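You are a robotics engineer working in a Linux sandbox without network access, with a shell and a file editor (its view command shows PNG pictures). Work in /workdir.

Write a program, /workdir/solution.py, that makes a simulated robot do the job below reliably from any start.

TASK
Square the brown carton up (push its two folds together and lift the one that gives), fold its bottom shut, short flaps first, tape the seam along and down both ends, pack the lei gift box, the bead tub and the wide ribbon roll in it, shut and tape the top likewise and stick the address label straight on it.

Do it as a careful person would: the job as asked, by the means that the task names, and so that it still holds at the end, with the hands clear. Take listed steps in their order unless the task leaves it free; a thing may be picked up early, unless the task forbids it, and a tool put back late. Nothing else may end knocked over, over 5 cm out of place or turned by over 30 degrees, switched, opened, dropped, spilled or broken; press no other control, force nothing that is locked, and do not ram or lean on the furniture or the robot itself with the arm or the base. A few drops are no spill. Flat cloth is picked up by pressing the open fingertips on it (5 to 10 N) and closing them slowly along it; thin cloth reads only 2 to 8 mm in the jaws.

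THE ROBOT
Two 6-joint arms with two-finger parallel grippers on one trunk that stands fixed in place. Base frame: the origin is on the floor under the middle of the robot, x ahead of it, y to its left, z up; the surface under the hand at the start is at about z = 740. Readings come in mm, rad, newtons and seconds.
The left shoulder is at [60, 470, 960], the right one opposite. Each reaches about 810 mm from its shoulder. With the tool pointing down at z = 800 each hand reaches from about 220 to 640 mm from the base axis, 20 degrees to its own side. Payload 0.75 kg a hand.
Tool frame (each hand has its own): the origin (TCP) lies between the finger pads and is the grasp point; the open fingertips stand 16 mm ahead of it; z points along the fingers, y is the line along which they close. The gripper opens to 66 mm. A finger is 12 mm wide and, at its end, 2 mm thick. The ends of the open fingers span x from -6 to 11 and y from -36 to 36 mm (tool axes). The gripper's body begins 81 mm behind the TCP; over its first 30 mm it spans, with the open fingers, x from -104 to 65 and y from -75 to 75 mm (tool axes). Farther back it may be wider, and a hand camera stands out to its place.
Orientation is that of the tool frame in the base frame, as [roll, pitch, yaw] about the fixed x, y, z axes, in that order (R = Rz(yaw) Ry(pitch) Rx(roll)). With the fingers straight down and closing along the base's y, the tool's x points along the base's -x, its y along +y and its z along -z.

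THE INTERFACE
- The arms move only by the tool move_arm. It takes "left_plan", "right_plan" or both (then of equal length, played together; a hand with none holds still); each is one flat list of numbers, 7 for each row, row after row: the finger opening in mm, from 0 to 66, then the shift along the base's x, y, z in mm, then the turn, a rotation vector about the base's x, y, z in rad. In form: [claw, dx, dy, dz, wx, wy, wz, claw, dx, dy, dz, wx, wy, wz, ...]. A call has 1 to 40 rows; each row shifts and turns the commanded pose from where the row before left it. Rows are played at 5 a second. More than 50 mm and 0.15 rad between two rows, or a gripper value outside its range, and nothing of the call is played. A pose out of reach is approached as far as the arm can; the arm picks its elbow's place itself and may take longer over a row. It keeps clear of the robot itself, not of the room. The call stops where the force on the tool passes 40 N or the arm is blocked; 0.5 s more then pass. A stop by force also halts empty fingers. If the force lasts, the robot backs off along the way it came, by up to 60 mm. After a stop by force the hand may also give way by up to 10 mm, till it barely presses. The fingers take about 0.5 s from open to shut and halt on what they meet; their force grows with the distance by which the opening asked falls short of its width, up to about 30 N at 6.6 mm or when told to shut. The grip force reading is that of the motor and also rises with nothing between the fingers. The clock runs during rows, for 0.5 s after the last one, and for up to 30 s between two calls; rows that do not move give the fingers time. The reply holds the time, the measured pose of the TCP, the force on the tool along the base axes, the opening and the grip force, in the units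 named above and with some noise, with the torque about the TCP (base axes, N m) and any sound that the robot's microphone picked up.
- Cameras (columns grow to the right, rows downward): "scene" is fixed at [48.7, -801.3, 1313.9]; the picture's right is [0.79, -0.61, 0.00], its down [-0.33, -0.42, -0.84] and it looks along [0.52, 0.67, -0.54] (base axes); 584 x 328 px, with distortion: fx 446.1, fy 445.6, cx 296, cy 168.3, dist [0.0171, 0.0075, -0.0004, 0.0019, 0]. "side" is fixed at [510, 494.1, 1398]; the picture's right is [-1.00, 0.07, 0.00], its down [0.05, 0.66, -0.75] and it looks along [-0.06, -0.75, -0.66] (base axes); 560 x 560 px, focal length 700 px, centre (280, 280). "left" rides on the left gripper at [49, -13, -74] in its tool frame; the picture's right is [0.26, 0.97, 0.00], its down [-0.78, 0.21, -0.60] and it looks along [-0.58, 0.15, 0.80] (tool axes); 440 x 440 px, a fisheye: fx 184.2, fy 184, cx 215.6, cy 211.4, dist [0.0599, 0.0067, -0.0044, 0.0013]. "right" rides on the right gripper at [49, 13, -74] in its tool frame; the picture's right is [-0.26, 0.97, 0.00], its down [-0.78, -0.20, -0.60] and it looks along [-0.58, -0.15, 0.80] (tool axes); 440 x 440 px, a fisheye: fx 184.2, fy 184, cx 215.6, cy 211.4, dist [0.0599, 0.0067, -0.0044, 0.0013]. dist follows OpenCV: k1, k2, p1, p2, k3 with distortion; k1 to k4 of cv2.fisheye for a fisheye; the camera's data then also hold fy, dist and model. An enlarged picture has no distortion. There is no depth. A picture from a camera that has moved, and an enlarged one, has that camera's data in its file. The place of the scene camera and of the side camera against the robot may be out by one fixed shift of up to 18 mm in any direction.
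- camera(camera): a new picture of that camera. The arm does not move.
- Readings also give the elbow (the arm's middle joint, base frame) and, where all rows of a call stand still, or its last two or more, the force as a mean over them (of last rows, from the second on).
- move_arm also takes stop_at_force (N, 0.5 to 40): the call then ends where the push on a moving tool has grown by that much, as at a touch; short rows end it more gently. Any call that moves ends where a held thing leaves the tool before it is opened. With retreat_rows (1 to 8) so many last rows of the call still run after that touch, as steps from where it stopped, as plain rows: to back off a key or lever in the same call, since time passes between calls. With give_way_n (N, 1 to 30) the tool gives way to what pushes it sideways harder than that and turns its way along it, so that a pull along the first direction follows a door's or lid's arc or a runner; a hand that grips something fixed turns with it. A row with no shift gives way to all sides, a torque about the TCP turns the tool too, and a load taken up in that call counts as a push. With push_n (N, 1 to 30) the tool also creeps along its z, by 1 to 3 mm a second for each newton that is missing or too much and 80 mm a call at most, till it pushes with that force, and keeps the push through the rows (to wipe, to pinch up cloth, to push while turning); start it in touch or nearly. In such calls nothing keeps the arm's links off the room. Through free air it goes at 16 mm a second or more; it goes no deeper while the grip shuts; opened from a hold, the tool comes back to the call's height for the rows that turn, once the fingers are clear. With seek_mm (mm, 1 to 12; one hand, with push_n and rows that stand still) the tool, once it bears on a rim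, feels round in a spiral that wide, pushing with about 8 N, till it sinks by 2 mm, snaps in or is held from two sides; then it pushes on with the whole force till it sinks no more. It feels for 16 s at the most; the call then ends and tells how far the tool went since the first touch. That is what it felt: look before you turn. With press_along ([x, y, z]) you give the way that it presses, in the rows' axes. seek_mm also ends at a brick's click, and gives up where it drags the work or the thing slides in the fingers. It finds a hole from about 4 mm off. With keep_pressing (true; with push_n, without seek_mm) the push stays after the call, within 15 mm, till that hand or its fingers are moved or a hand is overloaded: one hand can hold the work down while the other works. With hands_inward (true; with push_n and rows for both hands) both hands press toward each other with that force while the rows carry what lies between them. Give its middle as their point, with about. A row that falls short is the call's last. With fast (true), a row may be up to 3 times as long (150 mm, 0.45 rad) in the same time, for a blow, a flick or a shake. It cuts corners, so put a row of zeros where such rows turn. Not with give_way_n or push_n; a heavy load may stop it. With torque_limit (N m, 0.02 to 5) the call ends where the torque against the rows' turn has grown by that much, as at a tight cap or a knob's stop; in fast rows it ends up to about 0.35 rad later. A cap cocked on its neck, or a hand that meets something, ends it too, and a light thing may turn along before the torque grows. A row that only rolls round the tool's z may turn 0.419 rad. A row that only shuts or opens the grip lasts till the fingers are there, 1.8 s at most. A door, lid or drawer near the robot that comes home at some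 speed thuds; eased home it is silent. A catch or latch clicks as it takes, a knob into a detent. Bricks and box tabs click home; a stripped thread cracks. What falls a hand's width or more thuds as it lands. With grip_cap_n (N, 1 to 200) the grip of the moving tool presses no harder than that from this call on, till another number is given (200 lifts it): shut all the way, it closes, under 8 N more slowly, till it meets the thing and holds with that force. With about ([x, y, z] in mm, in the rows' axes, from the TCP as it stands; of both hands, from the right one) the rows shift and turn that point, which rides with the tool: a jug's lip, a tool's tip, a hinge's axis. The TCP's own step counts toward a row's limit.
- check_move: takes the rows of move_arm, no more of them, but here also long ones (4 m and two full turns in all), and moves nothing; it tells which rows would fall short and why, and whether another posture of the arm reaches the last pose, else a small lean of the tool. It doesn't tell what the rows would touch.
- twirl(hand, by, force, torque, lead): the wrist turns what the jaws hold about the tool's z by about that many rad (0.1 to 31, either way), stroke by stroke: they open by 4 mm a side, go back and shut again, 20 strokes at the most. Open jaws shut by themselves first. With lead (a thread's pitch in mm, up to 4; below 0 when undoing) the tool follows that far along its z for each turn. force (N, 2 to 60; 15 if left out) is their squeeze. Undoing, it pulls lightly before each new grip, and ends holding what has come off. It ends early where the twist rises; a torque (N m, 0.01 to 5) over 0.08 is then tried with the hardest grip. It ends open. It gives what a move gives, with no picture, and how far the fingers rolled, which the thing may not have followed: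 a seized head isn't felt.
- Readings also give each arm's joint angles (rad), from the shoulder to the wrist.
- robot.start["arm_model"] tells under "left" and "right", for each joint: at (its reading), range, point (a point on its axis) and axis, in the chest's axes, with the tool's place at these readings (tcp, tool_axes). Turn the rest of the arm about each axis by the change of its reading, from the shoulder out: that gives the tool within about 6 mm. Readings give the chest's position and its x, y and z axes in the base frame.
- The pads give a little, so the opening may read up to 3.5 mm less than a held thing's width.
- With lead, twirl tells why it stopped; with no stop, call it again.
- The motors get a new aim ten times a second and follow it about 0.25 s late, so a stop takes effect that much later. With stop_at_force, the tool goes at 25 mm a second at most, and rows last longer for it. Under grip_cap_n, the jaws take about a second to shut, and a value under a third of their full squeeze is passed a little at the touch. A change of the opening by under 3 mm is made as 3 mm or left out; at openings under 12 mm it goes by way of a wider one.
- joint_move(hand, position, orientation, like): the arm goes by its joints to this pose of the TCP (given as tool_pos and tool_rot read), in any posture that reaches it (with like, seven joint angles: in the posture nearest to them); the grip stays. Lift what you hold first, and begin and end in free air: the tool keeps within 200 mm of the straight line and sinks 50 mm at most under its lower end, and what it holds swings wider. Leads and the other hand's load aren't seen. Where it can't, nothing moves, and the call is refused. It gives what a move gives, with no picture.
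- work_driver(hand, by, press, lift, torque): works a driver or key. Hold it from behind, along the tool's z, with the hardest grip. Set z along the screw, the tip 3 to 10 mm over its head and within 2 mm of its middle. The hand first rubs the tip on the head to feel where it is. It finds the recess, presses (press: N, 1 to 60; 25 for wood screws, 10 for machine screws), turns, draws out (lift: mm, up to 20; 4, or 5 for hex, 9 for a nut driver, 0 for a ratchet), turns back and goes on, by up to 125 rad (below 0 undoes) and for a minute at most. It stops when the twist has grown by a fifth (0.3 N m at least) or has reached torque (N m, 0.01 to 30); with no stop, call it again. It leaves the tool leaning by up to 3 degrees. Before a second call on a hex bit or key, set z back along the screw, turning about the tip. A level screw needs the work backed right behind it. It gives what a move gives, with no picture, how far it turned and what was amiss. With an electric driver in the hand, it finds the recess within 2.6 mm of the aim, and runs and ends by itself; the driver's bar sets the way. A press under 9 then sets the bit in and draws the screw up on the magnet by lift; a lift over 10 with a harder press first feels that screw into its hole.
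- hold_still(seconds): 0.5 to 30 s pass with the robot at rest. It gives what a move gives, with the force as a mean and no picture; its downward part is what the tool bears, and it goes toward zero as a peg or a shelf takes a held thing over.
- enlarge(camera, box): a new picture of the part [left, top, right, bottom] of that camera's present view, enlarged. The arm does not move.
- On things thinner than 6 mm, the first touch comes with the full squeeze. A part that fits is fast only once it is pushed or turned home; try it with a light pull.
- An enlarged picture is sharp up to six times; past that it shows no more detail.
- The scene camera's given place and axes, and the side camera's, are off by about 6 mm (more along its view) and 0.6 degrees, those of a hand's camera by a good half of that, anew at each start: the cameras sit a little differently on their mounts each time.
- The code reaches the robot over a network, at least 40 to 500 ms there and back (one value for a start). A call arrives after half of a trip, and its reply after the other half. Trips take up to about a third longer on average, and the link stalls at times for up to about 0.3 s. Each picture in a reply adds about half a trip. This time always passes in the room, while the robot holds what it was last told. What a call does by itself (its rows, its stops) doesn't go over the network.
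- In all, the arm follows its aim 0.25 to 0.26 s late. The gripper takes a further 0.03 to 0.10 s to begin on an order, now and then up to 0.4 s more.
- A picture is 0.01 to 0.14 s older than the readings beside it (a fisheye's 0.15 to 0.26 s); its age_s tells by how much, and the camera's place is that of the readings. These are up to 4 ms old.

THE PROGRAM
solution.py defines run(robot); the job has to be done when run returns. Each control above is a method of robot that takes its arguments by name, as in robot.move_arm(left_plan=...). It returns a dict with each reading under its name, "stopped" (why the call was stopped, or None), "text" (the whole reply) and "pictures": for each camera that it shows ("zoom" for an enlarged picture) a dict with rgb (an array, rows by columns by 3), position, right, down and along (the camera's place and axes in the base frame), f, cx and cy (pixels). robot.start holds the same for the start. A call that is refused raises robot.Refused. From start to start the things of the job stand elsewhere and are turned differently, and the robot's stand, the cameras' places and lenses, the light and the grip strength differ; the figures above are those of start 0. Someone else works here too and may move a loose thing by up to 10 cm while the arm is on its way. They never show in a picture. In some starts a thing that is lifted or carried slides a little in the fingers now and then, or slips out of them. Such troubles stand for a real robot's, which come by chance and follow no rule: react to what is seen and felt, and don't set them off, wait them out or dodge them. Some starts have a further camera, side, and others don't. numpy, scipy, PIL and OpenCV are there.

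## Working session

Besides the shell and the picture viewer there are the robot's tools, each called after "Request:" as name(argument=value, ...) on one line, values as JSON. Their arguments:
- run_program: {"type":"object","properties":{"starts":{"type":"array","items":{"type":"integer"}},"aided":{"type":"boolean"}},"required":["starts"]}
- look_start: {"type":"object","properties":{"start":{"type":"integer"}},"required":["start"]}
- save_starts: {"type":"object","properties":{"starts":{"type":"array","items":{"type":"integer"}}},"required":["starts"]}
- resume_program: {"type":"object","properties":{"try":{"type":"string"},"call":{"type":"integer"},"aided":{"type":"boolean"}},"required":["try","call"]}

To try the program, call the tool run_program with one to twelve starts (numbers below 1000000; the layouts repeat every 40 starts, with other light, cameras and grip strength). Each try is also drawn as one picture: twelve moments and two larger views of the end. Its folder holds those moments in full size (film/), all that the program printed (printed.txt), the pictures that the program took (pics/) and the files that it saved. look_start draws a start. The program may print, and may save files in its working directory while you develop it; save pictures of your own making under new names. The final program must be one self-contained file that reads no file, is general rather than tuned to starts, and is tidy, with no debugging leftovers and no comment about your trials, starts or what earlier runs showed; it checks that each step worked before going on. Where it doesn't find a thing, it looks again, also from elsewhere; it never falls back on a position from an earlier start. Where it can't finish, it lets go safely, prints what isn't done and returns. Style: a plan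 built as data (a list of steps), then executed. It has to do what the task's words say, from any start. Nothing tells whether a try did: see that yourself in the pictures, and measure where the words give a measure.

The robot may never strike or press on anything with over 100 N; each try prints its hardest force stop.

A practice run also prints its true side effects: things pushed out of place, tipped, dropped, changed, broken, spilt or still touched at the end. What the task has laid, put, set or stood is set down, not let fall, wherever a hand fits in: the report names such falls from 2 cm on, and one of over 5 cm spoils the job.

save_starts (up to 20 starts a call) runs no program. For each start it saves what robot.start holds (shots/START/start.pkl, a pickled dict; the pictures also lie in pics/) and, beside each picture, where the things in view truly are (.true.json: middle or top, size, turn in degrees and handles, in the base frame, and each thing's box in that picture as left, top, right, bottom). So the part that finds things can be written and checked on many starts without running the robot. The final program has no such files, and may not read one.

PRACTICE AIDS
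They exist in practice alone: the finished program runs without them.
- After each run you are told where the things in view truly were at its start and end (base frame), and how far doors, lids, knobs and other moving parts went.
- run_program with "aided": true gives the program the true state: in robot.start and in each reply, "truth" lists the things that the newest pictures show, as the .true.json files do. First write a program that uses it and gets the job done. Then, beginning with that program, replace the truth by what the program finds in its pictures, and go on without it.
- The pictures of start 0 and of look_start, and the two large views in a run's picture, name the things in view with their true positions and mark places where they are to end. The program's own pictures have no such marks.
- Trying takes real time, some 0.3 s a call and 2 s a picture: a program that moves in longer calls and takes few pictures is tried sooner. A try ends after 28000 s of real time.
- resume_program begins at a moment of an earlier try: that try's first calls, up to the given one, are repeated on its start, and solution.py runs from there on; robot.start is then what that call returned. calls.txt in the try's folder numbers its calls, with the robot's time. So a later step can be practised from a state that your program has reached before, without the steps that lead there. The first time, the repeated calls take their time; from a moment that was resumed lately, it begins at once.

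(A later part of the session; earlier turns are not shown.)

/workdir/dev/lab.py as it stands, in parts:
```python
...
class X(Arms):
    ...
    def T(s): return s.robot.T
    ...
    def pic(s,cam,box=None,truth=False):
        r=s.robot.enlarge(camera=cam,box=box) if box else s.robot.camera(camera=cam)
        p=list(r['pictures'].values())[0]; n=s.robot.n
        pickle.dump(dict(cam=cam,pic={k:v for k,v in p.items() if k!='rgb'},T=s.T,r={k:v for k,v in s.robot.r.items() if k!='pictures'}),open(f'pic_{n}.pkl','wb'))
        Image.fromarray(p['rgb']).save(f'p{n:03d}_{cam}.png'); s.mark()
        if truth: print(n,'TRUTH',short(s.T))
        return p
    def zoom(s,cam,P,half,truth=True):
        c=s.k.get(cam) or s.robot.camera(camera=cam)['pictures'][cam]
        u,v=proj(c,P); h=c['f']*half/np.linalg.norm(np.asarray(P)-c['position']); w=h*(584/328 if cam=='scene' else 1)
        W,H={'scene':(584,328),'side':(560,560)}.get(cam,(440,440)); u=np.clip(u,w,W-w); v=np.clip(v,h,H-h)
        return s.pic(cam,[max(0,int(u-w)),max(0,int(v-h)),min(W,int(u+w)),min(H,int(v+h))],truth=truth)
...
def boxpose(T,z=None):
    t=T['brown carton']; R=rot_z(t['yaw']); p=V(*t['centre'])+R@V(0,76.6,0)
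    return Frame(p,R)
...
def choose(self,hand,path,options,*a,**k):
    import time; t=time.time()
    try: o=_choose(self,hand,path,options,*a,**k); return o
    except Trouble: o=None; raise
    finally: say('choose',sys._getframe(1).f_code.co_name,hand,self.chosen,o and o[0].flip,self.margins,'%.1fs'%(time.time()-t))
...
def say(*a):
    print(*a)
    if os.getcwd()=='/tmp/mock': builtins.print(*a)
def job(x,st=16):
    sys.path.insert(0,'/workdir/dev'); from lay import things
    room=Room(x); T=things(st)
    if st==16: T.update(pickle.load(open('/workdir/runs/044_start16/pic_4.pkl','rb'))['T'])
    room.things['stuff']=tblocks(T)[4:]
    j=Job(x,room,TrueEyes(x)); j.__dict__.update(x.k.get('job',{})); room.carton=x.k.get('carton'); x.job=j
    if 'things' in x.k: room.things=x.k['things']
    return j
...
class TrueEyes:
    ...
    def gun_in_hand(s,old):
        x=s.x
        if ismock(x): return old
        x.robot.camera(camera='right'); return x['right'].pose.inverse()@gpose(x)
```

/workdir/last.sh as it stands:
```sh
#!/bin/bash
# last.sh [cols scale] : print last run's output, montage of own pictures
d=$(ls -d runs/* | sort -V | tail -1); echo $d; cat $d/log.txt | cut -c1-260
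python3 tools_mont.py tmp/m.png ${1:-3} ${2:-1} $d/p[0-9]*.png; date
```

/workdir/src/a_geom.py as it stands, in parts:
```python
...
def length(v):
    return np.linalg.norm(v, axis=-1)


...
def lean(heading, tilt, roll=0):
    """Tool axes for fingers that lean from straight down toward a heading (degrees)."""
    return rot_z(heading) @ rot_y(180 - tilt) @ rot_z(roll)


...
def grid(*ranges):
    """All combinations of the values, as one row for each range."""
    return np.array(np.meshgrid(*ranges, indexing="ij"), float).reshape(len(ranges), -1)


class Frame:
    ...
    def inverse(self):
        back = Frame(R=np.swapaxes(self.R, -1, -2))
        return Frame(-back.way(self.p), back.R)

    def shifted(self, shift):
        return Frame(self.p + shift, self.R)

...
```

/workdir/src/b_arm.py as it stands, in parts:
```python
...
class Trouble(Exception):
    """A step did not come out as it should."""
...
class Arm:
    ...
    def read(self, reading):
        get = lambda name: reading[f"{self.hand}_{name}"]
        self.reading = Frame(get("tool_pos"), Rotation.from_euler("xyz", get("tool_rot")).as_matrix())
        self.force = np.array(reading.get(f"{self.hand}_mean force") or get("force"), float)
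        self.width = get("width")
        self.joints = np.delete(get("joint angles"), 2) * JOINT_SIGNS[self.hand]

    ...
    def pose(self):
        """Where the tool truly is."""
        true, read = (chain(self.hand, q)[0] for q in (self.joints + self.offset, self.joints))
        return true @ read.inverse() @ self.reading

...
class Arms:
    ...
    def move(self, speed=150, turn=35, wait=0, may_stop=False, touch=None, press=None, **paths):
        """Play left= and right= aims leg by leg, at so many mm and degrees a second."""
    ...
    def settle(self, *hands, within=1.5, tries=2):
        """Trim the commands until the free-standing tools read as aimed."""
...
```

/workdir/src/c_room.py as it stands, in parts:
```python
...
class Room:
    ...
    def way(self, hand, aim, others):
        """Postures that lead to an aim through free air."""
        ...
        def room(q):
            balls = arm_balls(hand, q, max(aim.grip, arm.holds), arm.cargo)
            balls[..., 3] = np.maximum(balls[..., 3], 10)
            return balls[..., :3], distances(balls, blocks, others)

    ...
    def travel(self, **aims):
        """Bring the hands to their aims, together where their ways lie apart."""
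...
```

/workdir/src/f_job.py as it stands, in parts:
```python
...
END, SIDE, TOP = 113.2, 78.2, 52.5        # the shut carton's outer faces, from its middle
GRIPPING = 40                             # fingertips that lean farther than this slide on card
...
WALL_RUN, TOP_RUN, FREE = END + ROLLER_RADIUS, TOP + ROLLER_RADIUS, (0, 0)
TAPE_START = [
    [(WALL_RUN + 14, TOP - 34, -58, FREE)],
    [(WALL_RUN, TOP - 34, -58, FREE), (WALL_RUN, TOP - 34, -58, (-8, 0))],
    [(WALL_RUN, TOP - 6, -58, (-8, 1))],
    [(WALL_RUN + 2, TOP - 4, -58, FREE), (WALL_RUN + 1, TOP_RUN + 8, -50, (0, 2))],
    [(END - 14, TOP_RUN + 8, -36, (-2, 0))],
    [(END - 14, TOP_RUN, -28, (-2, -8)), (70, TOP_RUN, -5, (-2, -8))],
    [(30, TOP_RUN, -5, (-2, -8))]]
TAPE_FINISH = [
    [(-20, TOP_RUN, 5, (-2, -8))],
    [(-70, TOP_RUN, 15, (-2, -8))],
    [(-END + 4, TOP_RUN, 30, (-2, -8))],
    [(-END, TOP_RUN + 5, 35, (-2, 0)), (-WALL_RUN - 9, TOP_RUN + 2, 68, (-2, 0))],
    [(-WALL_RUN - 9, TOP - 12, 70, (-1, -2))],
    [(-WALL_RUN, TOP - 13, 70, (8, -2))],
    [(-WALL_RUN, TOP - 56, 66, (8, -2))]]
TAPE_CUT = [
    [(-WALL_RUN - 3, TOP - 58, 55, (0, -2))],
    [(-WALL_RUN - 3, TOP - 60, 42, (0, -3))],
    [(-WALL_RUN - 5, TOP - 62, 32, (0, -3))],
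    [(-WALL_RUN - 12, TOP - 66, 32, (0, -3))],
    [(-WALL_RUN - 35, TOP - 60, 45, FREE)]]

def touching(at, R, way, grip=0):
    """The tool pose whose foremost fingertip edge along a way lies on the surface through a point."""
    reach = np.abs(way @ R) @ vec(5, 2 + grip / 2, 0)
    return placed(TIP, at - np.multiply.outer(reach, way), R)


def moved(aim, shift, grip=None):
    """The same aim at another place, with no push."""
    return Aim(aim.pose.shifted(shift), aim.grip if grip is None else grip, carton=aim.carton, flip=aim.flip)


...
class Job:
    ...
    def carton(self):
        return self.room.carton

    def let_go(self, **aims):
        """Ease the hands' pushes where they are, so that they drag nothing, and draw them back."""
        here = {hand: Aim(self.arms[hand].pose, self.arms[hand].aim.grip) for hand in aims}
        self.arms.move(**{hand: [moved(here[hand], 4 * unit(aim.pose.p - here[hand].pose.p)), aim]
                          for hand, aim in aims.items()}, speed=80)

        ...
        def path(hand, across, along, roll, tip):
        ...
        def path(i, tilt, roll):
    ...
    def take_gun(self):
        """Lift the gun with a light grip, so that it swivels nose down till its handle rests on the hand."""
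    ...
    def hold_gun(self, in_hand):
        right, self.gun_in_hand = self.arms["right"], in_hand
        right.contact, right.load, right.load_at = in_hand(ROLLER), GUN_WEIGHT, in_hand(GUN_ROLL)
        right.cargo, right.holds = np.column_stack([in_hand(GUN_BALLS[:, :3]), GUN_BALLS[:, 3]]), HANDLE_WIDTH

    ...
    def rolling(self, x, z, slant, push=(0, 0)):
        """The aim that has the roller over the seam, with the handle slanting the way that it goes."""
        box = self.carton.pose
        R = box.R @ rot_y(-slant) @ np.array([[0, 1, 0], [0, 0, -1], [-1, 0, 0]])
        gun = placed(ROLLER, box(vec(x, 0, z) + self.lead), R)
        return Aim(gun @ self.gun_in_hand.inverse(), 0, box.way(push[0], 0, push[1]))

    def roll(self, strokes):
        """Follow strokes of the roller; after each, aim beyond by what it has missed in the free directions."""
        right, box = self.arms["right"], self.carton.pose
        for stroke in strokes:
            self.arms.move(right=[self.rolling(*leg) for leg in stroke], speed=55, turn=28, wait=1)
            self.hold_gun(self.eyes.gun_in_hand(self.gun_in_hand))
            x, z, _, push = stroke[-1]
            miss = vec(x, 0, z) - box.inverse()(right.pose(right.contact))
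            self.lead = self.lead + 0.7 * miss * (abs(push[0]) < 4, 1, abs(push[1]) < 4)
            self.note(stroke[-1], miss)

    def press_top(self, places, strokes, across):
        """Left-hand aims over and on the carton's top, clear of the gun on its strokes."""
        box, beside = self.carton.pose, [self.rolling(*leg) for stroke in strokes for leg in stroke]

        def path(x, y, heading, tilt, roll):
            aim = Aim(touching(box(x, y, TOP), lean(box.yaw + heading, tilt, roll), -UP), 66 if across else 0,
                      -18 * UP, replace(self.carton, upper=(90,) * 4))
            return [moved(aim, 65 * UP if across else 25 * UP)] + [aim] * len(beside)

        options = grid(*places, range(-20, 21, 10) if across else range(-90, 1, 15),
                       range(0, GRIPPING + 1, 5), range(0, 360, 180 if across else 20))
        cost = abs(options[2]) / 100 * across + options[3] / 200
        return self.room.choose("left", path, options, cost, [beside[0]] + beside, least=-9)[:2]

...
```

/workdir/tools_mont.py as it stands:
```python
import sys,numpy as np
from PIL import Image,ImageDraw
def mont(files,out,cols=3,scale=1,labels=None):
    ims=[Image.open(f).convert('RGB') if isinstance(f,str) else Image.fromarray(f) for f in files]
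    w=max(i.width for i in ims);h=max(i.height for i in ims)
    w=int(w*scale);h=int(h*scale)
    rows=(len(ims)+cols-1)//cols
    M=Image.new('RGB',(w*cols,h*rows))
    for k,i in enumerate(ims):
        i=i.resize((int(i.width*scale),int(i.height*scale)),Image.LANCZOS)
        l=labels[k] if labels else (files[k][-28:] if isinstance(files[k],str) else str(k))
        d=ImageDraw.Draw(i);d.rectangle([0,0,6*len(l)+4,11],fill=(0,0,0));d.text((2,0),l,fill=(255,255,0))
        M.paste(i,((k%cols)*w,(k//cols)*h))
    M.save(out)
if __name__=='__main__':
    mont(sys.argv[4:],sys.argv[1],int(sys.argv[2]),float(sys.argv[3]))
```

View /workdir/tmp/m.png

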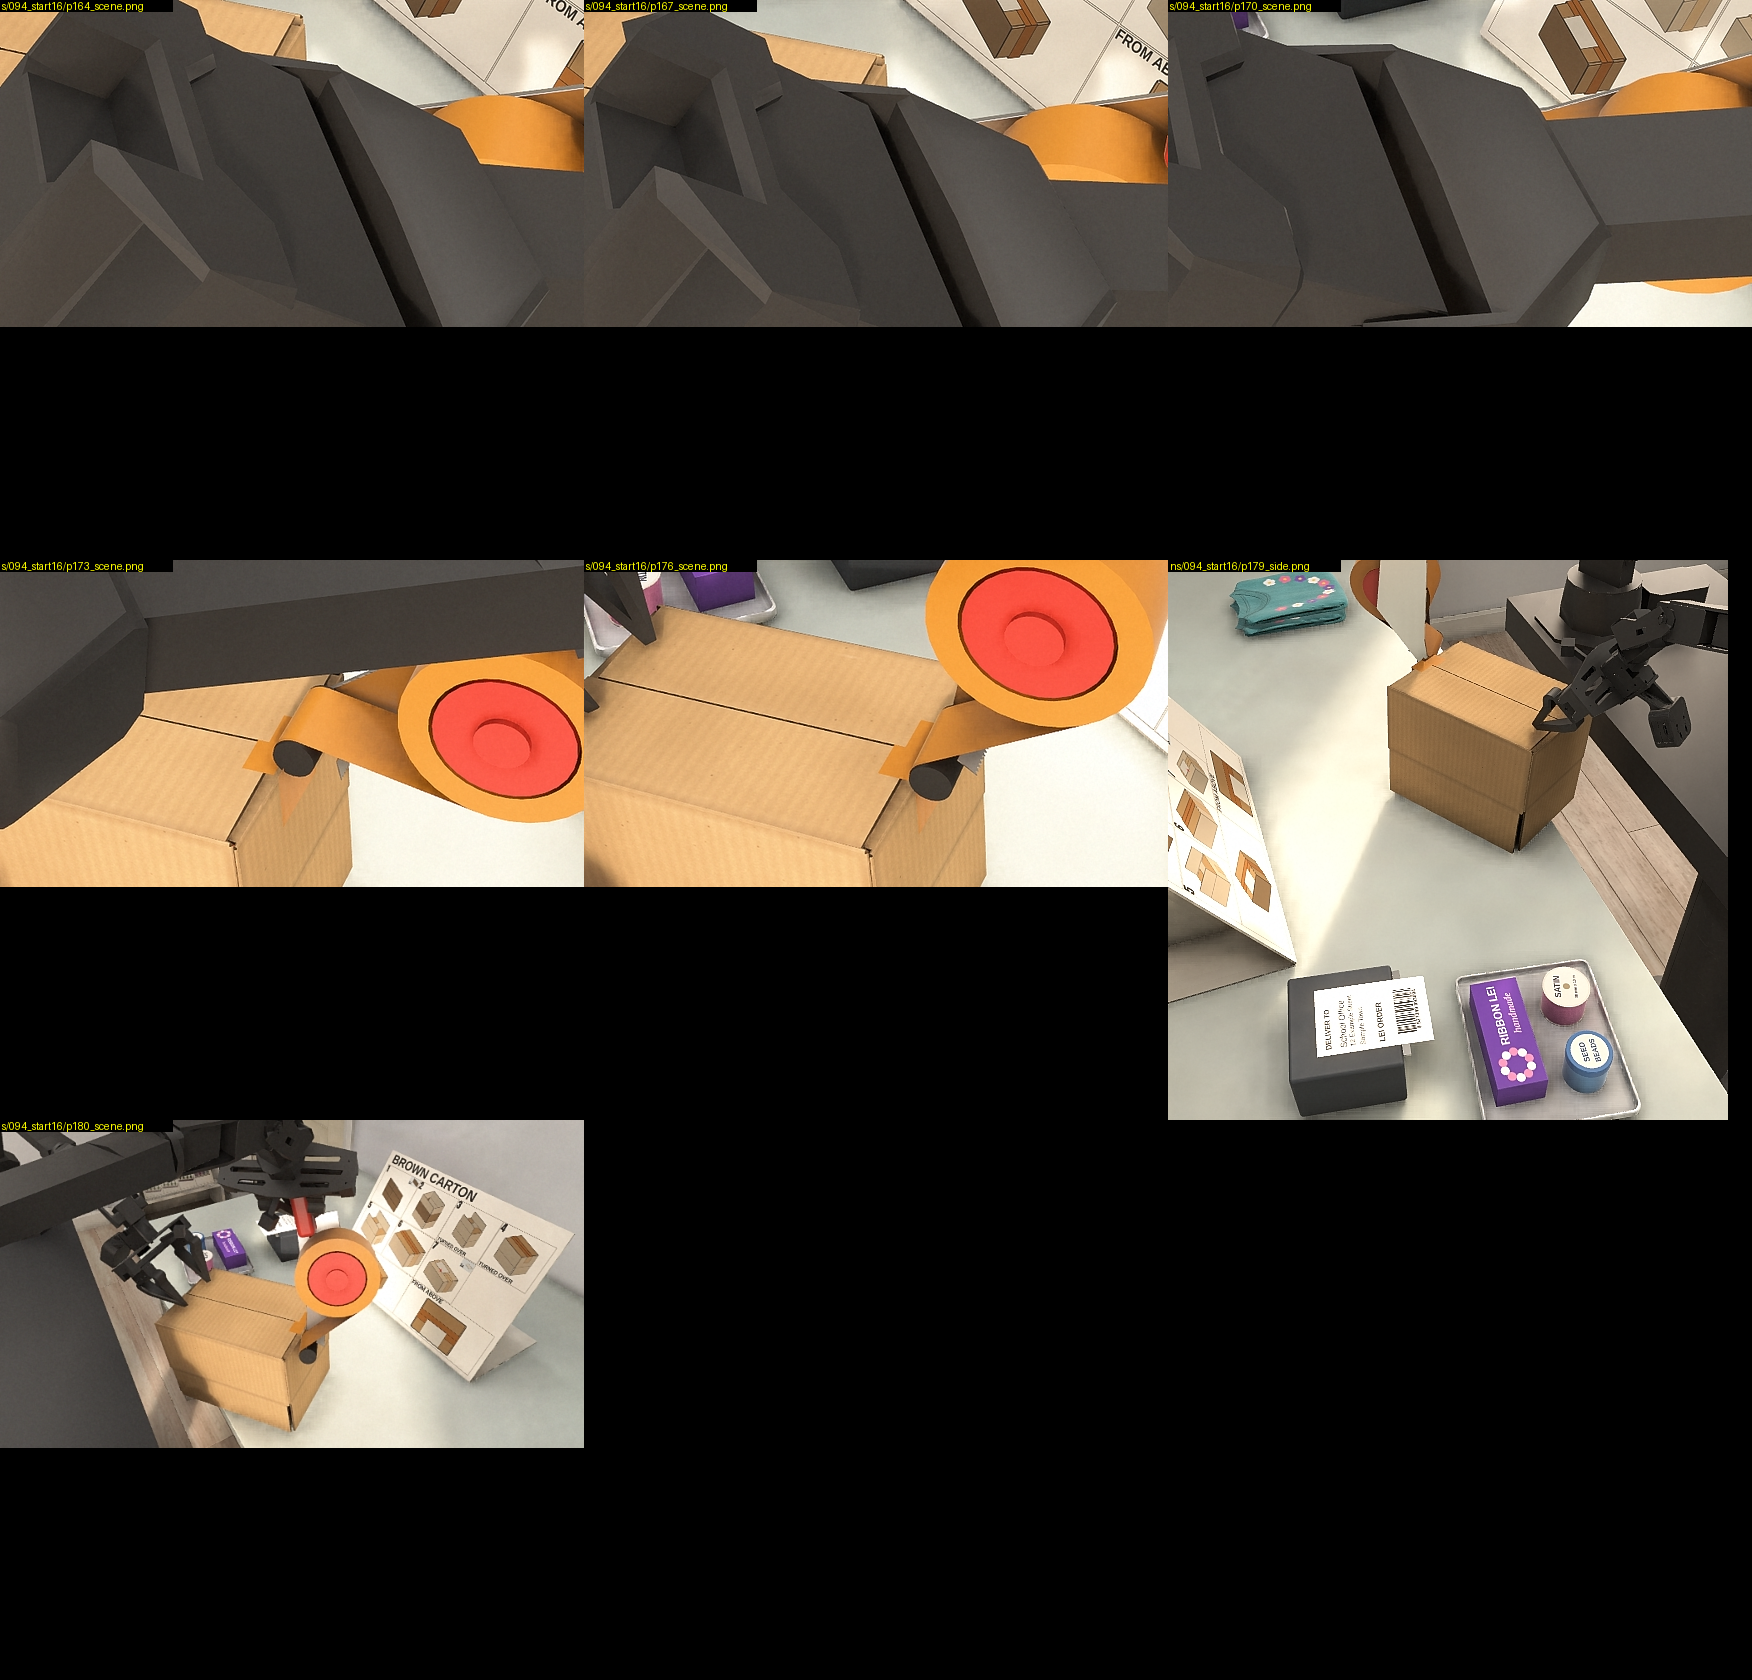

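```bash
cd /workdir; python3 - <<'E'
s=open('src/f_job.py').read()
old=s[s.index("TAPE_START = ["):s.index("TAPE_CUT = [")]
new='''TAPE_START = [
    [(WALL_RUN + 14, TOP - 40, -58, FREE)],
    [(WALL_RUN, TOP - 40, -58, FREE), (WALL_RUN, TOP - 40, -58, (-7, -1))],
    [(WALL_RUN, TOP - 8, -58, (-7, 0))],
    [(WALL_RUN + 2, TOP - 4, -58, FREE), (WALL_RUN + 1, TOP_RUN + 8, -50, (0, 2))],
    [(END - 22, TOP_RUN + 8, -36, (-3, 0))],
    [(END - 24, TOP_RUN, -25, (-3, -7))],
    [(60, TOP_RUN, -5, (-3, -8))],
    [(30, TOP_RUN, -5, (-3, -8))]]
TAPE_FINISH = [
    [(-20, TOP_RUN, 5, (-3, -8))],
    [(-70, TOP_RUN, 30, (-3, -8))],
    [(-END + 14, TOP_RUN, 52, (-3, -7))],
    [(-END + 8, TOP_RUN + 5, 55, (-3, 0)), (-WALL_RUN - 9, TOP_RUN + 2, 68, (-3, 0))],
    [(-WALL_RUN - 9, TOP - 14, 70, (-1, -3))],
    [(-WALL_RUN, TOP - 15, 70, (7, -3))],
    [(-WALL_RUN, TOP - 54, 66, (7, -3))]]
'''
s=s.replace(old,new)
old=s[s.index("    def roll(self"):s.index("    def press_top")]
new='''    def roll(self, strokes):
        """Follow strokes of the roller. What it misses along a push tells where the carton is;
        what it misses in other directions is made up for by aiming beyond."""
        right = self.arms["right"]
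        for stroke in strokes:
            x, z, _, push = stroke[-1]
            pressed = np.abs((push[0], 0, push[1])) > 4
            for legs in [stroke] + [stroke[-1:]] * 3:
                self.arms.move(right=[self.rolling(*leg) for leg in legs], speed=55, turn=28, wait=1)
                self.hold_gun(self.eyes.gun_in_hand(self.gun_in_hand))
                box = self.carton.pose
                miss = vec(x, 0, z) - box.inverse()(right.pose(right.contact))
                self.note(stroke[-1], miss)
                if length(miss * pressed) > 16:
                    raise Trouble("the roller is not on the carton")
                self.lead = self.lead + 0.7 * miss * ~pressed
                self.room.carton = replace(self.carton, pose=box.shifted(-box.way(miss * pressed)))
                if length(miss * ~pressed) < 6 + 4 * pressed.any():
                    break

'''
s=s.replace(old,new)
open('src/f_job.py','w').write(s)
E
cat > solution.py <<'E'
import sys; sys.path.insert(0,'/workdir/dev')
from lab import *
@guarded
def run(robot):
    x=X(robot,('094_start16',161)); L=x['left']; R=x['right']; x.quiet=True
    j=job(x)
    def note(_,leg=None,miss=None):
        B=j.carton.pose
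        x.zoom('scene' if leg[0]>-50 else 'side',B(leg[0],0,leg[1]),90,False)
        say(x.robot.n,np.array(leg[:3]),'miss',miss,'Tz %.0f'%(R.pose.R[:,2]@x.robot.r['right_torque']*100),x.k.get('H'),B.inverse()(boxpose(x.T).p) if 'brown carton' in x.T else '')
    Job.note=note
    j.roll(TAPE_START)
    j.let_go(left=moved(L.aim,65*UP))
    over, on = j.press_top(((-80, -65, -50, -25, 0), 58), TAPE_FINISH + TAPE_CUT, False)
    j.room.travel(left=over); x.settle("left"); x.move(left=[moved(on, 0), on], speed=50)
    j.roll(TAPE_FINISH + TAPE_CUT)
    j.let_go(left=over); x.pic('scene'); x.pic('side')
E
python3 dev/mock.py 16 | grep -v miss
```

```text
choose press_top left [-80.  58. -45.  40. 200.] 1 [32.  38.6 22.9  9. ] 0.7s
mock ok
```

Request:
resume_program(try="094_start16", call=161, aided=true)

```text
start 16: the program ran to its end; ended at 508 s after 89 calls; force stops 0; side effects: order carton back bottom is still touched; order gun is still touched; picture: runs/095_start16/film.png
truly, at the start (base frame, mm): brown carton middle [479.0, -87.0, 742.0], turned -92.0 degrees; lei gift box middle [495.0, 193.0, 763.0], turned -97.0 degrees; brown carton inside top [434.0, -86.0, 818.0], turned -92.0 degrees; bead tub middle [427.0, 246.0, 767.0], turned -99.0 degrees; wide ribbon roll middle [414.0, 165.0, 764.0], turned -109.0 degrees; address label middle [626.0, 151.0, 815.0], turned -99.0 degrees; order tray middle [455.0, 199.0, 746.0], turned -99.0 degrees; brown carton front bottom flap middle [390.0, -84.0, 742.0], turned to 0.0 degrees (shut 90.0, open 0.0); brown carton back bottom flap middle [386.0, -234.0, 751.0], turned to 0.0 degrees (shut 90.0, open 0.0); brown carton left bottom flap middle [395.0, -49.0, 748.0], turned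 to 0.0 degrees (shut 90.0, open 0.0); brown carton right bottom flap middle [388.0, -269.0, 744.0], turned to -0.0 degrees (shut 90.0, open 0.0); brown carton back wall middle [474.0, -237.0, 751.0], turned to 178.0 degrees (shut 90.0, open 0.0); brown carton left wall middle [480.0, -52.0, 748.0], turned to 2.0 degrees (shut 90.0, open 0.0); brown carton right wall middle [473.0, -272.0, 744.0], turned to 2.0 degrees (shut 90.0, open 0.0); label feeder middle [651.0, 146.0, 777.0], turned -99.0 degrees; brown carton left top flap middle [565.0, -54.0, 748.0], turned to 0.0 degrees (shut 90.0, open 0.0)
truly, at the end (base frame, mm): brown carton middle [444.0, -237.0, 877.0], turned -6.0 degrees; lei gift box middle [495.0, 193.0, 763.0], turned -97.0 degrees; brown carton inside top [448.0, -160.0, 921.0], turned -6.0 degrees; bead tub middle [427.0, 246.0, 767.0], turned -99.0 degrees; wide ribbon roll middle [414.0, 165.0, 764.0], turned -109.0 degrees; address label middle [626.0, 151.0, 815.0], turned -99.0 degrees; brown carton left bottom flap middle [378.0, -154.0, 915.0], turned to 90.7 degrees (shut 90.0, open 0.0); red tape gun middle [280.0, -48.0, 975.0], turned -73.0 degrees; brown carton left wall middle [345.0, -148.0, 865.0], turned to 87.5 degrees (shut 90.0, open 0.0); brown carton back bottom flap middle [458.0, -122.0, 927.0], turned to 90.4 degrees (shut 90.0, open 0.0); brown carton back wall middle [467.0, -85.0, 877.0], turned to 92.5 degrees (shut 90.0, open 0.0); brown carton front bottom flap middle [443.0, -198.0, 927.0], turned to 90.3 degrees (shut 90.0, open 0.0); brown carton left top flap middle [354.0, -150.0, 781.0], turned to -0.0 degrees (shut 90.0, open 0.0); brown carton right bottom flap middle [524.0, -167.0, 929.0], turned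 to 93.0 degrees (shut 90.0, open 0.0); brown carton back top flap middle [476.0, -89.0, 788.0], turned to 4.1 degrees (shut 90.0, open 0.0); brown carton right wall middle [566.0, -173.0, 888.0], turned to 87.5 degrees (shut 90.0, open 0.0)
truly, parts that move: brown carton front bottom flap turns from 90 (shut) to 0 (open) degrees: 0 at the start, -0.2 to 90.4 on the way, 90.3 at the end; brown carton back bottom flap turns from 90 (shut) to 0 (open) degrees: 0 at the start, -1.1 to 90.4 on the way, 90.4 at the end; brown carton left bottom flap turns from 90 (shut) to 0 (open) degrees: 0 at the start, 0 to 149.1 on the way, 90.7 at the end; brown carton right bottom flap turns from 90 (shut) to 0 (open) degrees: -0 at the start, -0 to 155.2 on the way, 93 at the end; brown carton back wall turns from 90 (shut) to 0 (open) degrees: 178 at the start, 90.8 to 178 on the way, 92.5 at the end; brown carton left wall turns from 90 (shut) to 0 (open) degrees: 2 at the start, 2 to 89.2 on the way, 87.5 at the end; brown carton right wall turns from 90 (shut) to 0 (open) degrees: 2 at the start, 2 to 89.2 on the way, 87.5 at the end; brown carton left top flap turns from 90 (shut) to 0 (open) degrees: 0 at the start, 0 to 0 on the way, -0 at the end
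```

```bash
cd /workdir; ./last.sh 6 0.42
```

```text
runs/095_start16
164 [139.2  12.5 -58. ] miss [-2.9 -5.7 -4.4] Tz -22 tw-0 [137.  33. 144.] [-5.4 -2.1  2. ]
167 [139.2  12.5 -58. ] miss [-0.6  2.5 -0.5] Tz -13 tw-0 [138.  33. 143.] [-6.1 -2.9  2. ]
170 [125.2  12.5 -58. ] miss [2.3 4.3 0.3] Tz -45 tw-0 [138.  31. 143.] [-7.3 -4.5  2. ]
173 [125.2  44.5 -58. ] miss [ 2.4  6.6 -0.2] Tz -58 tw-1 [141.  30. 141.] [-5.8 -3.8  2. ]
176 [126.2  72.5 -50. ] miss [  0.4 -12.6  -2.3] Tz -14 tw-0 [138.  29. 142.] [-3.4 -3.8  2. ]
179 [126.2  72.5 -50. ] miss [ 2.7  0.4 -4.7] Tz -13 tw-1 [140.  31. 141.] [-3.4 -3.8  2. ]
182 [ 91.2  72.5 -36. ] miss [12.1 -3.7 -1. ] Tz 6 tw0 [137.  31. 144.] [-2.  -3.9  2. ]
185 [ 91.2  72.5 -36. ] miss [ 5.7  7.6 -1. ] Tz 8 tw-0 [138.  31. 142.] [-2.  -3.9  2. ]
188 [ 91.2  72.5 -36. ] miss [ 2.  -2.6 -1.7] Tz 8 tw0 [136.  32. 144.] [-2.  -3.9  2. ]
191 [ 89.2  64.5 -25. ] miss [ 6.  -1.4 -6. ] Tz 65 tw0 [136.  42. 142.] [-0.8 -2.3  2. ]
194 [60.  64.5 -5. ] miss [-0.3  2.4  0.5] Tz 41 tw0 [134.  47. 140.] [-0.2 -1.5 -4. ]
197 [30.  64.5 -5. ] miss [-6.8  1.3  1.5] Tz 39 tw0 [135.  48. 140.] [-0.2 -1.5 -3.5]
choose press_top left [-80.  58. -45.  40. 280.] 1 [33.5 38.7 23.8  6.8] 0.8s
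205 [-20.   64.5   5. ] miss [-12.    3.1   3.3] Tz 11 tw0 [137.  45. 139.] [-3.7 -4.7 -3. ]
208 [-20.   64.5   5. ] miss [-9.1  2.1 -0.3] Tz -0 tw0 [141.  38. 135.] [-3.7 -4.7  0.3]
211 [-70.   64.5  30. ] miss [-5.7  9.7  0.5] Tz -49 tw-1 [152.  28. 122.] [-4.3 -5.5  0. ]
214 [-70.   64.5  30. ] miss [5.  4.3 0.5] Tz -58 tw-2 [162.  25. 108.] [-4.9 -6.3  0.5]
217 [-99.2  64.5  52. ] miss [3.3 0.3 1. ] Tz -60 tw-4 [169.  17.  92.] [-4.9 -6.3  0.9]
220 [-134.2   66.5   68. ] miss [13.1 -6.3 22.5] Tz 36 tw-1 [173.  35.  82.] [-4.9 -6.3  2. ]
223 [-134.2   66.5   68. ] miss [ -3.5 -11.5  -5.9] Tz 36 tw-1 [173.  35.  81.] [-4.9 -6.3  2. ]
226 [-134.2   66.5   68. ] miss [-3.5 -6.9 -1.9] Tz 30 tw-1 [172.  35.  81.] [-4.9 -6.3  2. ]
229 [-134.2   66.5   68. ] miss [-3.1  2.1 -2. ] Tz 30 tw-1 [172.  36.  81.] [-4.9 -6.3  2. ]
232 [-134.2   38.5   70. ] miss [-3.9 -1.1  4.7] Tz 31 tw-0 [172.  35.  83.] [-4.9 -6.3  2. ]
235 [-134.2   38.5   70. ] miss [-3.3  0.9  2.7] Tz 29 tw-0 [172.  34.  83.] [-4.9 -6.3  2. ]
238 [-125.2   37.5   70. ] miss [-11.4  13.1   3.6] Tz 81 tw1 [174.  43.  75.] [10.3 19.6  6. ]
241 [-125.2   37.5   70. ] miss [-6.6 14.9  2.1] Tz 81 tw3 [177.  54.  56.] [ 3.  31.2  8. ]
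244 [-125.2   37.5   70. ] miss [-4.  12.3  0.3] Tz 84 tw4 [178.  66.  31.] [-0.9 41.1  8. ]
247 [-125.2   37.5   70. ] miss [-14.1   9.4  -2. ] Tz 90 tw4 [177.  72.   2.] [-3.1 75.4 10. ]
250 [-125.2   -1.5   66. ] miss [-24.4  26.1 -26.9] Tz 62 tw3 [171.  63. -51.] [-19.9  89.5  12. ]
ENDED the roller is not on the carton
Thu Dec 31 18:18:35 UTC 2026
```

```bash
cd /workdir; d=runs/095_start16; python3 tools_mont.py tmp/m.png 4 0.75 $d/p197*.png $d/p208*.png $d/p217*.png $d/p220*.png $d/p229*.png $d/p235*.png $d/p238*.png $d/p250*.png
```

```text
(no output)
```

View /workdir/tmp/m.png

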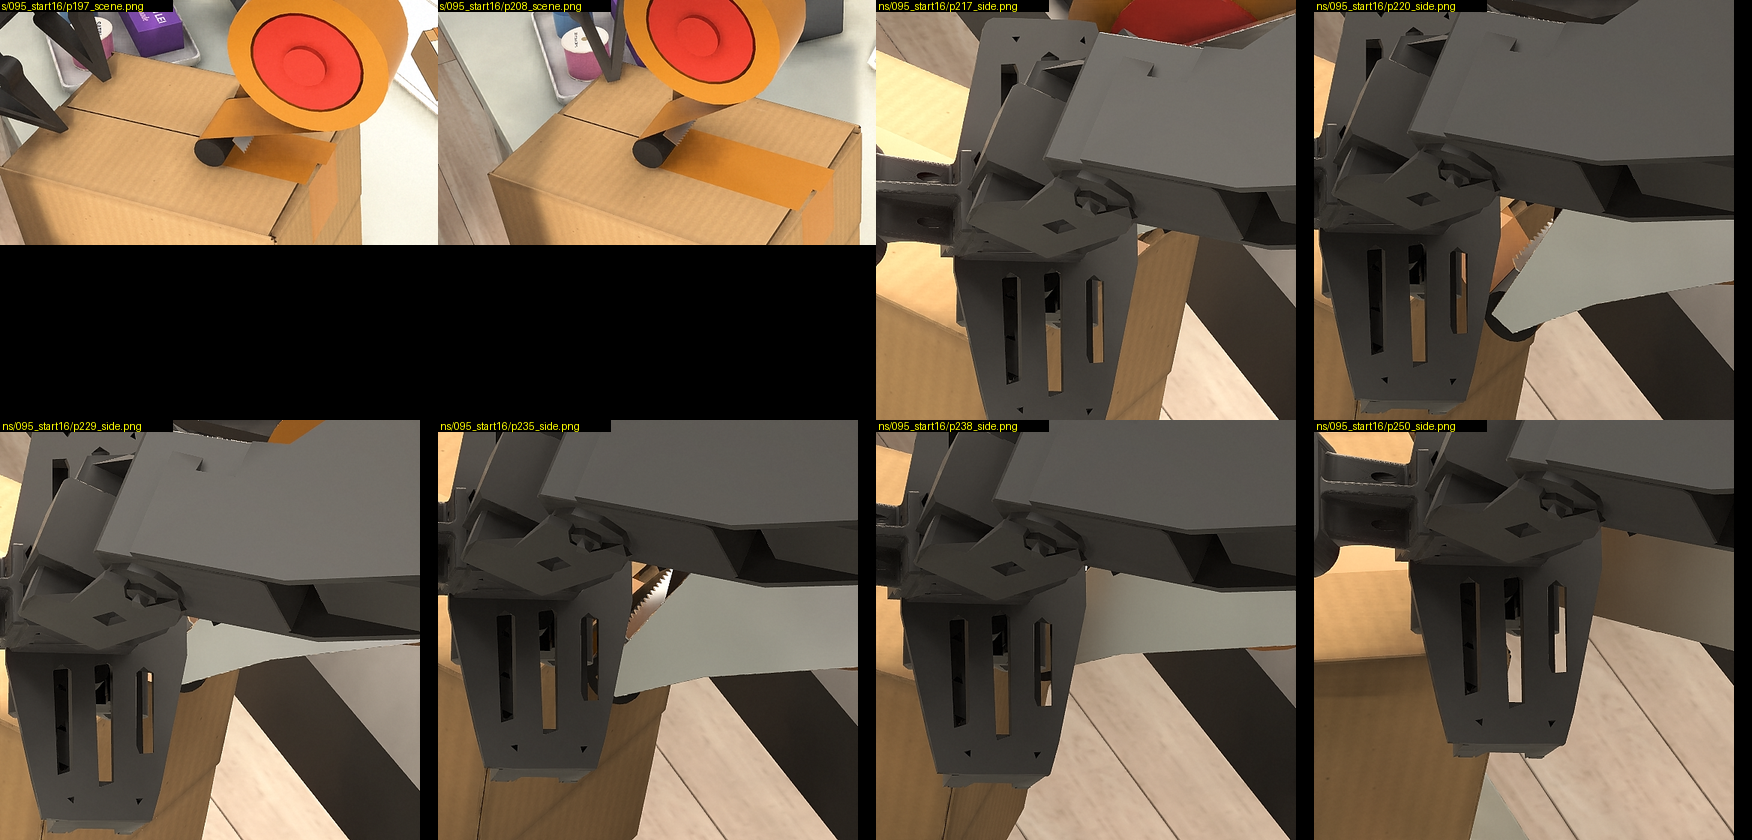

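```bash
cd /workdir; python3 - <<'E'
s=open('src/f_job.py').read()
old=s[s.index("TAPE_FINISH = ["):s.index("def touching")]
new='''TAPE_TOP = [
    [(-30, TOP_RUN, 10, (-3, -8))],
    [(-END + 16, TOP_RUN, 50, (-3, -7))],
    [(-END + 10, TOP_RUN + 7, 54, (-3, 1)), (-WALL_RUN - 8, TOP_RUN + 5, 68, (-3, 1))],
    [(-WALL_RUN - 8, TOP - 16, 76, (-1, -3))]]
TAPE_END = [
    [(-WALL_RUN, TOP - 17, 76, (7, -2))],
    [(-WALL_RUN, TOP - 46, 74, (7, -3))],
    [(-WALL_RUN - 4, TOP - 48, 72, FREE)]]
TAPE_CUT = [
    [(-WALL_RUN - 4, TOP - 54, 50, (0, -2))],
    [(-WALL_RUN - 4, TOP - 60, 38, (0, -3))],
    [(-WALL_RUN - 5, TOP - 62, 30, (0, -3))],
    [(-WALL_RUN - 12, TOP - 66, 30, (0, -3))],
    [(-WALL_RUN - 35, TOP - 60, 45, FREE)]]
# Where the left hand may hold meanwhile: its opening, and its places across the carton.
TAPE_RUN = [(66, 0, TAPE_START), (0, (52, 58), TAPE_TOP), (0, (0, 15, 30), TAPE_END), (0, (45, 52, 58), TAPE_CUT)]


'''
s=s.replace(old,new)
s=s.replace("return Aim(gun @ self.gun_in_hand.inverse(), 0, box.way(push[0], 0, push[1]))","return Aim(gun @ self.gun_in_hand.inverse(), 0, box.way(push[0], -np.hypot(*push) / 6, push[1]))")
old=s[s.index("    def roll(self"):]
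new='''    def roll(self, strokes, hold):
        """Follow strokes of the roller. What it misses along a push tells where the carton is;
        what it misses where it is free to go is made up for by aiming beyond."""
        right = self.arms["right"]
        for stroke in strokes:
            x, z, _, push = stroke[-1]
            pressed = np.abs((push[0], 0, push[1])) > 4
            free = ~pressed * vec(1, not pressed.any(), 1)
            for legs in [stroke] + [stroke[-1:]] * 3:
                aims = [self.rolling(*leg) for leg in legs]
                self.arms.move(right=aims, left=[replace(hold, push=hold.push - aim.push * (0.6, 0.6, 0)) for aim in aims],
                               speed=55, turn=28, wait=1)
                self.hold_gun(self.eyes.gun_in_hand(self.gun_in_hand))
                box = self.carton.pose
                miss = vec(x, 0, z) - box.inverse()(right.pose(right.contact))
                self.note(stroke[-1], miss)
                if length(miss * pressed) > 16:
                    raise Trouble("the roller is not on the carton")
                self.lead = self.lead + 0.5 * miss * free
                self.room.carton = replace(self.carton, pose=box.shifted(-box.way(miss * pressed * (1, 0, 0.5))))
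                if length(miss * free) < 7 + 4 * pressed.any():
                    break

    def press_top(self, grip, places, strokes):
        """Left-hand aims over and on the carton's top, as near its middle as the gun's strokes allow."""
        box, beside = self.carton.pose, [self.rolling(*leg) for stroke in strokes for leg in stroke]

        def path(x, y, heading, tilt, roll):
            aim = Aim(touching(box(x, y, TOP), lean(box.yaw + heading, tilt, roll), -UP), grip, -18 * UP,
                      replace(self.carton, upper=(90,) * 4))
            return [moved(aim, 65 * UP if grip else 25 * UP)] + [aim] * len(beside)

        options = grid(range(-85, -24, 10), places, range(-20, 21, 10) if grip else range(-75, 1, 15),
                       range(20, GRIPPING + 1, 10), range(0, 360, 180 if grip else 20))
        x, y, heading = options[:3]
        cost = abs(heading) * grip / 6600 + (y - x) / 100
        return self.room.choose("left", path, options, cost, [beside[0]] + beside, least=-9)[:2]

    def tape(self, first=0):
        """Run tape up one end, along the seam and down the other, while the left hand holds the carton."""
        if not first:
            self.take_gun()
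            self.hold_gun(self.eyes.gun_in_hand(self.gun_in_hand))
            self.lead = np.zeros(3)
            self.room.travel(right=self.rolling(WALL_RUN + 40, TOP - 34, -58))
        for grip, places, strokes in TAPE_RUN[first:]:
            over, on = self.press_top(grip, places, strokes)
            self.room.travel(left=over)
            self.arms.settle("left")
            self.arms.move(left=[replace(on, push=on.push * grip / 200), on], speed=50)
            self.room.carton = on.carton
            self.roll(strokes, on)
            self.let_go(left=over)
'''
s=s.replace(old,new)
open('src/f_job.py','w').write(s)
E
cat > solution.py <<'E'
import sys; sys.path.insert(0,'/workdir/dev')
from lab import *
@guarded
def run(robot):
    x=X(robot,('095_start16',197)); L=x['left']; R=x['right']; x.quiet=True
    j=job(x)
    def note(_,leg=None,miss=None):
        B=j.carton.pose
        x.zoom('side',B(leg[0],0,leg[1]),110,False)
        say(x.robot.n,np.array(leg[:3]),'miss',miss,'Tz %.0f'%(R.pose.R[:,2]@x.robot.r['right_torque']*100),x.k.get('H'),B.inverse()(boxpose(x.T).p) if 'brown carton' in x.T else '',x.T['brown carton']['yaw'])
    Job.note=note
    j.let_go(left=moved(L.aim,65*UP))
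    j.tape(1)
    x.pic('scene'); x.pic('side')
E
python3 dev/mock.py 16 | grep -v miss
```

```text
choose press_top left [-65.  58. -45.  40. 280.] 1 [18.6 42.  19.5  7.8] 0.9s
choose press_top left [-45.  15. -30.  40. 260.] 1 [18.7 31.4 18.2 11.6] 0.1s
choose press_top left [-65.  52. -45.  40. 200.] 1 [21.6 40.1 19.2 12.9] 0.5s
mock ok
```

Request:
resume_program(try="095_start16", call=197, aided=true)

```text
start 16: the program ran to its end; ended at 543 s after 83 calls; force stops 0; side effects: order gun is still touched; picture: runs/096_start16/film.png
truly, at the start (base frame, mm): brown carton middle [479.0, -87.0, 742.0], turned -92.0 degrees; lei gift box middle [495.0, 193.0, 763.0], turned -97.0 degrees; brown carton inside top [434.0, -86.0, 818.0], turned -92.0 degrees; bead tub middle [427.0, 246.0, 767.0], turned -99.0 degrees; wide ribbon roll middle [414.0, 165.0, 764.0], turned -109.0 degrees; address label middle [626.0, 151.0, 815.0], turned -99.0 degrees; order tray middle [455.0, 199.0, 746.0], turned -99.0 degrees; brown carton front bottom flap middle [390.0, -84.0, 742.0], turned to 0.0 degrees (shut 90.0, open 0.0); brown carton back bottom flap middle [386.0, -234.0, 751.0], turned to 0.0 degrees (shut 90.0, open 0.0); brown carton left bottom flap middle [395.0, -49.0, 748.0], turned to 0.0 degrees (shut 90.0, open 0.0); brown carton right bottom flap middle [388.0, -269.0, 744.0], turned to -0.0 degrees (shut 90.0, open 0.0); brown carton back wall middle [474.0, -237.0, 751.0], turned to 178.0 degrees (shut 90.0, open 0.0); brown carton left wall middle [480.0, -52.0, 748.0], turned to 2.0 degrees (shut 90.0, open 0.0); brown carton right wall middle [473.0, -272.0, 744.0], turned to 2.0 degrees (shut 90.0, open 0.0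); label feeder middle [651.0, 146.0, 777.0], turned -99.0 degrees; brown carton left top flap middle [565.0, -54.0, 748.0], turned to 0.0 degrees (shut 90.0, open 0.0)
truly, at the end (base frame, mm): brown carton middle [310.0, -246.0, 866.0], turned -54.0 degrees; lei gift box middle [495.0, 193.0, 763.0], turned -97.0 degrees; brown carton inside top [372.0, -201.0, 911.0], turned -54.0 degrees; bead tub middle [427.0, 246.0, 767.0], turned -99.0 degrees; wide ribbon roll middle [414.0, 165.0, 764.0], turned -109.0 degrees; address label middle [626.0, 151.0, 815.0], turned -99.0 degrees; brown carton back bottom flap middle [407.0, -183.0, 917.0], turned to 90.4 degrees (shut 90.0, open 0.0); red tape gun middle [234.0, -18.0, 996.0], turned -52.0 degrees; brown carton left bottom flap middle [329.0, -145.0, 913.0], turned to 90.8 degrees (shut 90.0, open 0.0); brown carton back wall middle [438.0, -161.0, 866.0], turned to 92.4 degrees (shut 90.0, open 0.0); brown carton front bottom flap middle [341.0, -224.0, 917.0], turned to 90.2 degrees (shut 90.0, open 0.0); brown carton left wall middle [308.0, -113.0, 866.0], turned to 87.6 degrees (shut 90.0, open 0.0); brown carton right bottom flap middle [419.0, -262.0, 911.0], turned to 93.0 degrees (shut 90.0, open 0.0); brown carton back top flap middle [437.0, -161.0, 778.0], turned to 1.4 degrees (shut 90.0, open 0.0); brown carton right wall middle [440.0, -294.0, 866.0], turned to 87.6 degrees (shut 90.0, open 0.0); brown carton left top flap middle [308.0, -113.0, 782.0], turned to -0.0 degrees (shut 90.0, open 0.0)
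truly, parts that move: brown carton front bottom flap turns from 90 (shut) to 0 (open) degrees: 0 at the start, 0 to 90.3 on the way, 90.2 at the end; brown carton back bottom flap turns from 90 (shut) to 0 (open) degrees: 0 at the start, 0 to 90.4 on the way, 90.4 at the end; brown carton left bottom flap turns from 90 (shut) to 0 (open) degrees: 0 at the start, 0 to 91 on the way, 90.8 at the end; brown carton right bottom flap turns from 90 (shut) to 0 (open) degrees: -0 at the start, -0 to 93 on the way, 93 at the end; brown carton back wall turns from 90 (shut) to 0 (open) degrees: 178 at the start, 92.4 to 178 on the way, 92.4 at the end; brown carton left wall turns from 90 (shut) to 0 (open) degrees: 2 at the start, 2 to 87.6 on the way, 87.6 at the end; brown carton right wall turns from 90 (shut) to 0 (open) degrees: 2 at the start, 2 to 87.6 on the way, 87.6 at the end; brown carton left top flap turns from 90 (shut) to 0 (open) degrees: 0 at the start, 0 to 0 on the way, -0 at the end
```

```bash
cd /workdir; ./last.sh 5 0.6
```

```text
runs/096_start16
choose press_top left [-65.  58. -45.  40. 280.] 1 [18.6 42.  19.5  7.8] 0.9s
205 [-30.   64.5  10. ] miss [-31.5   7.4   5.5] Tz -16 tw-0 [137.  37. 139.] [-1.7 -4.  -4.5] -57.0
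208 [-30.   64.5  10. ] miss [-3.5  5.   2.3] Tz -19 tw-0 [138.  38. 137.] [-1.7 -4.  -1.7] -57.0
211 [-97.2  64.5  50. ] miss [-1.4  4.   3.5] Tz -4 tw0 [140.  21. 134.] [-1.7 -4.  -0.5] -57.0
214 [-133.2   69.5   68. ] miss [ 8.8 -8.8 13. ] Tz 25 tw0 [134.  34. 137.] [-1.7 -4.   1.2] -57.0
217 [-133.2   69.5   68. ] miss [-3.   2.2 -5.3] Tz 28 tw0 [135.  34. 136.] [-1.7 -4.   1.2] -57.0
220 [-133.2   36.5   76. ] miss [-4.8 -0.7  5.7] Tz 29 tw1 [135.  34. 136.] [-3.1 -4.2  1.2] -57.0
223 [-133.2   36.5   76. ] miss [-3.3 -2.8  3.6] Tz 25 tw1 [134.  35. 137.] [-3.1 -4.2  1.2] -57.0
choose press_top left [-45.  15. -30.  40. 260.] 1 [17.2 32.3 18.4 12.6] 0.2s
230 [-125.2   35.5   76. ] miss [ 6.4  5.9 13.8] Tz 95 tw1 [129.  55. 135.] [-7.8 -5.   1.2] -55.0
233 [-125.2   35.5   76. ] miss [ 0.4 13.4  0.2] Tz 109 tw5 [132.  62. 128.] [-1.4 -5.   1.2] -55.0
236 [-125.2    6.5   74. ] miss [-0.9  7.6 -8.1] Tz 100 tw7 [133.  63. 128.] [-1.  -5.   1.2] -55.0
239 [-129.2    4.5   72. ] miss [-4.4  0.9 -8.8] Tz 32 tw8 [132.  62. 128.] [-1.3 -4.2  1.2] -55.0
242 [-129.2    4.5   72. ] miss [-4.9 -0.3 -6. ] Tz 24 tw8 [132.  63. 129.] [-1.3 -4.2  1.2] -55.0
245 [-129.2    4.5   72. ] miss [-4.3  1.3 -3. ] Tz 26 tw7 [132.  63. 128.] [-1.3 -4.2  1.2] -55.0
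choose press_top left [-35.  58. -30.  40. 220.] 1 [18.7 33.5 18.9  9.1] 0.4s
253 [-129.2   -1.5   50. ] miss [-4.2 -2.8  5.6] Tz 18 tw6 [129.  60. 136.] [ 1.2 -1.   1.2] -55.0
256 [-129.2   -1.5   50. ] miss [1.3 9.  1.7] Tz 21 tw6 [130.  60. 134.] [ 1.2 -1.   1.2] -55.0
259 [-129.2   -1.5   50. ] miss [ 3.4 -0.4  2.5] Tz 21 tw6 [129.  60. 135.] [ 1.2 -1.   1.2] -55.0
262 [-129.2   -7.5   38. ] miss [-0.9  6.2  3.9] Tz 20 tw6 [130.  59. 135.] [ 1.2 -1.   1.2] -55.0
265 [-129.2   -7.5   38. ] miss [2.  2.5 1.8] Tz 14 tw6 [130.  60. 135.] [ 1.2 -1.   1.2] -55.0
268 [-130.2   -9.5   30. ] miss [6.  0.7 1. ] Tz 21 tw6 [129.  60. 136.] [ 1.2 -1.   1.2] -55.0
271 [-137.2  -13.5   30. ] miss [ 1.   3.2 -0.9] Tz 22 tw7 [129.  60. 136.] [ 1.2 -1.   1.2] -55.0
274 [-160.2   -7.5   45. ] miss [-8.7 -6.1 -9.4] Tz 22 tw6 [129.  58. 136.] [ 1.2 -1.   1.2] -55.0
277 [-160.2   -7.5   45. ] miss [-2.1 -2.9 -3. ] Tz 16 tw6 [130.  60. 135.] [ 1.2 -1.   1.2] -55.0
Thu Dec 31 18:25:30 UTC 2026
```

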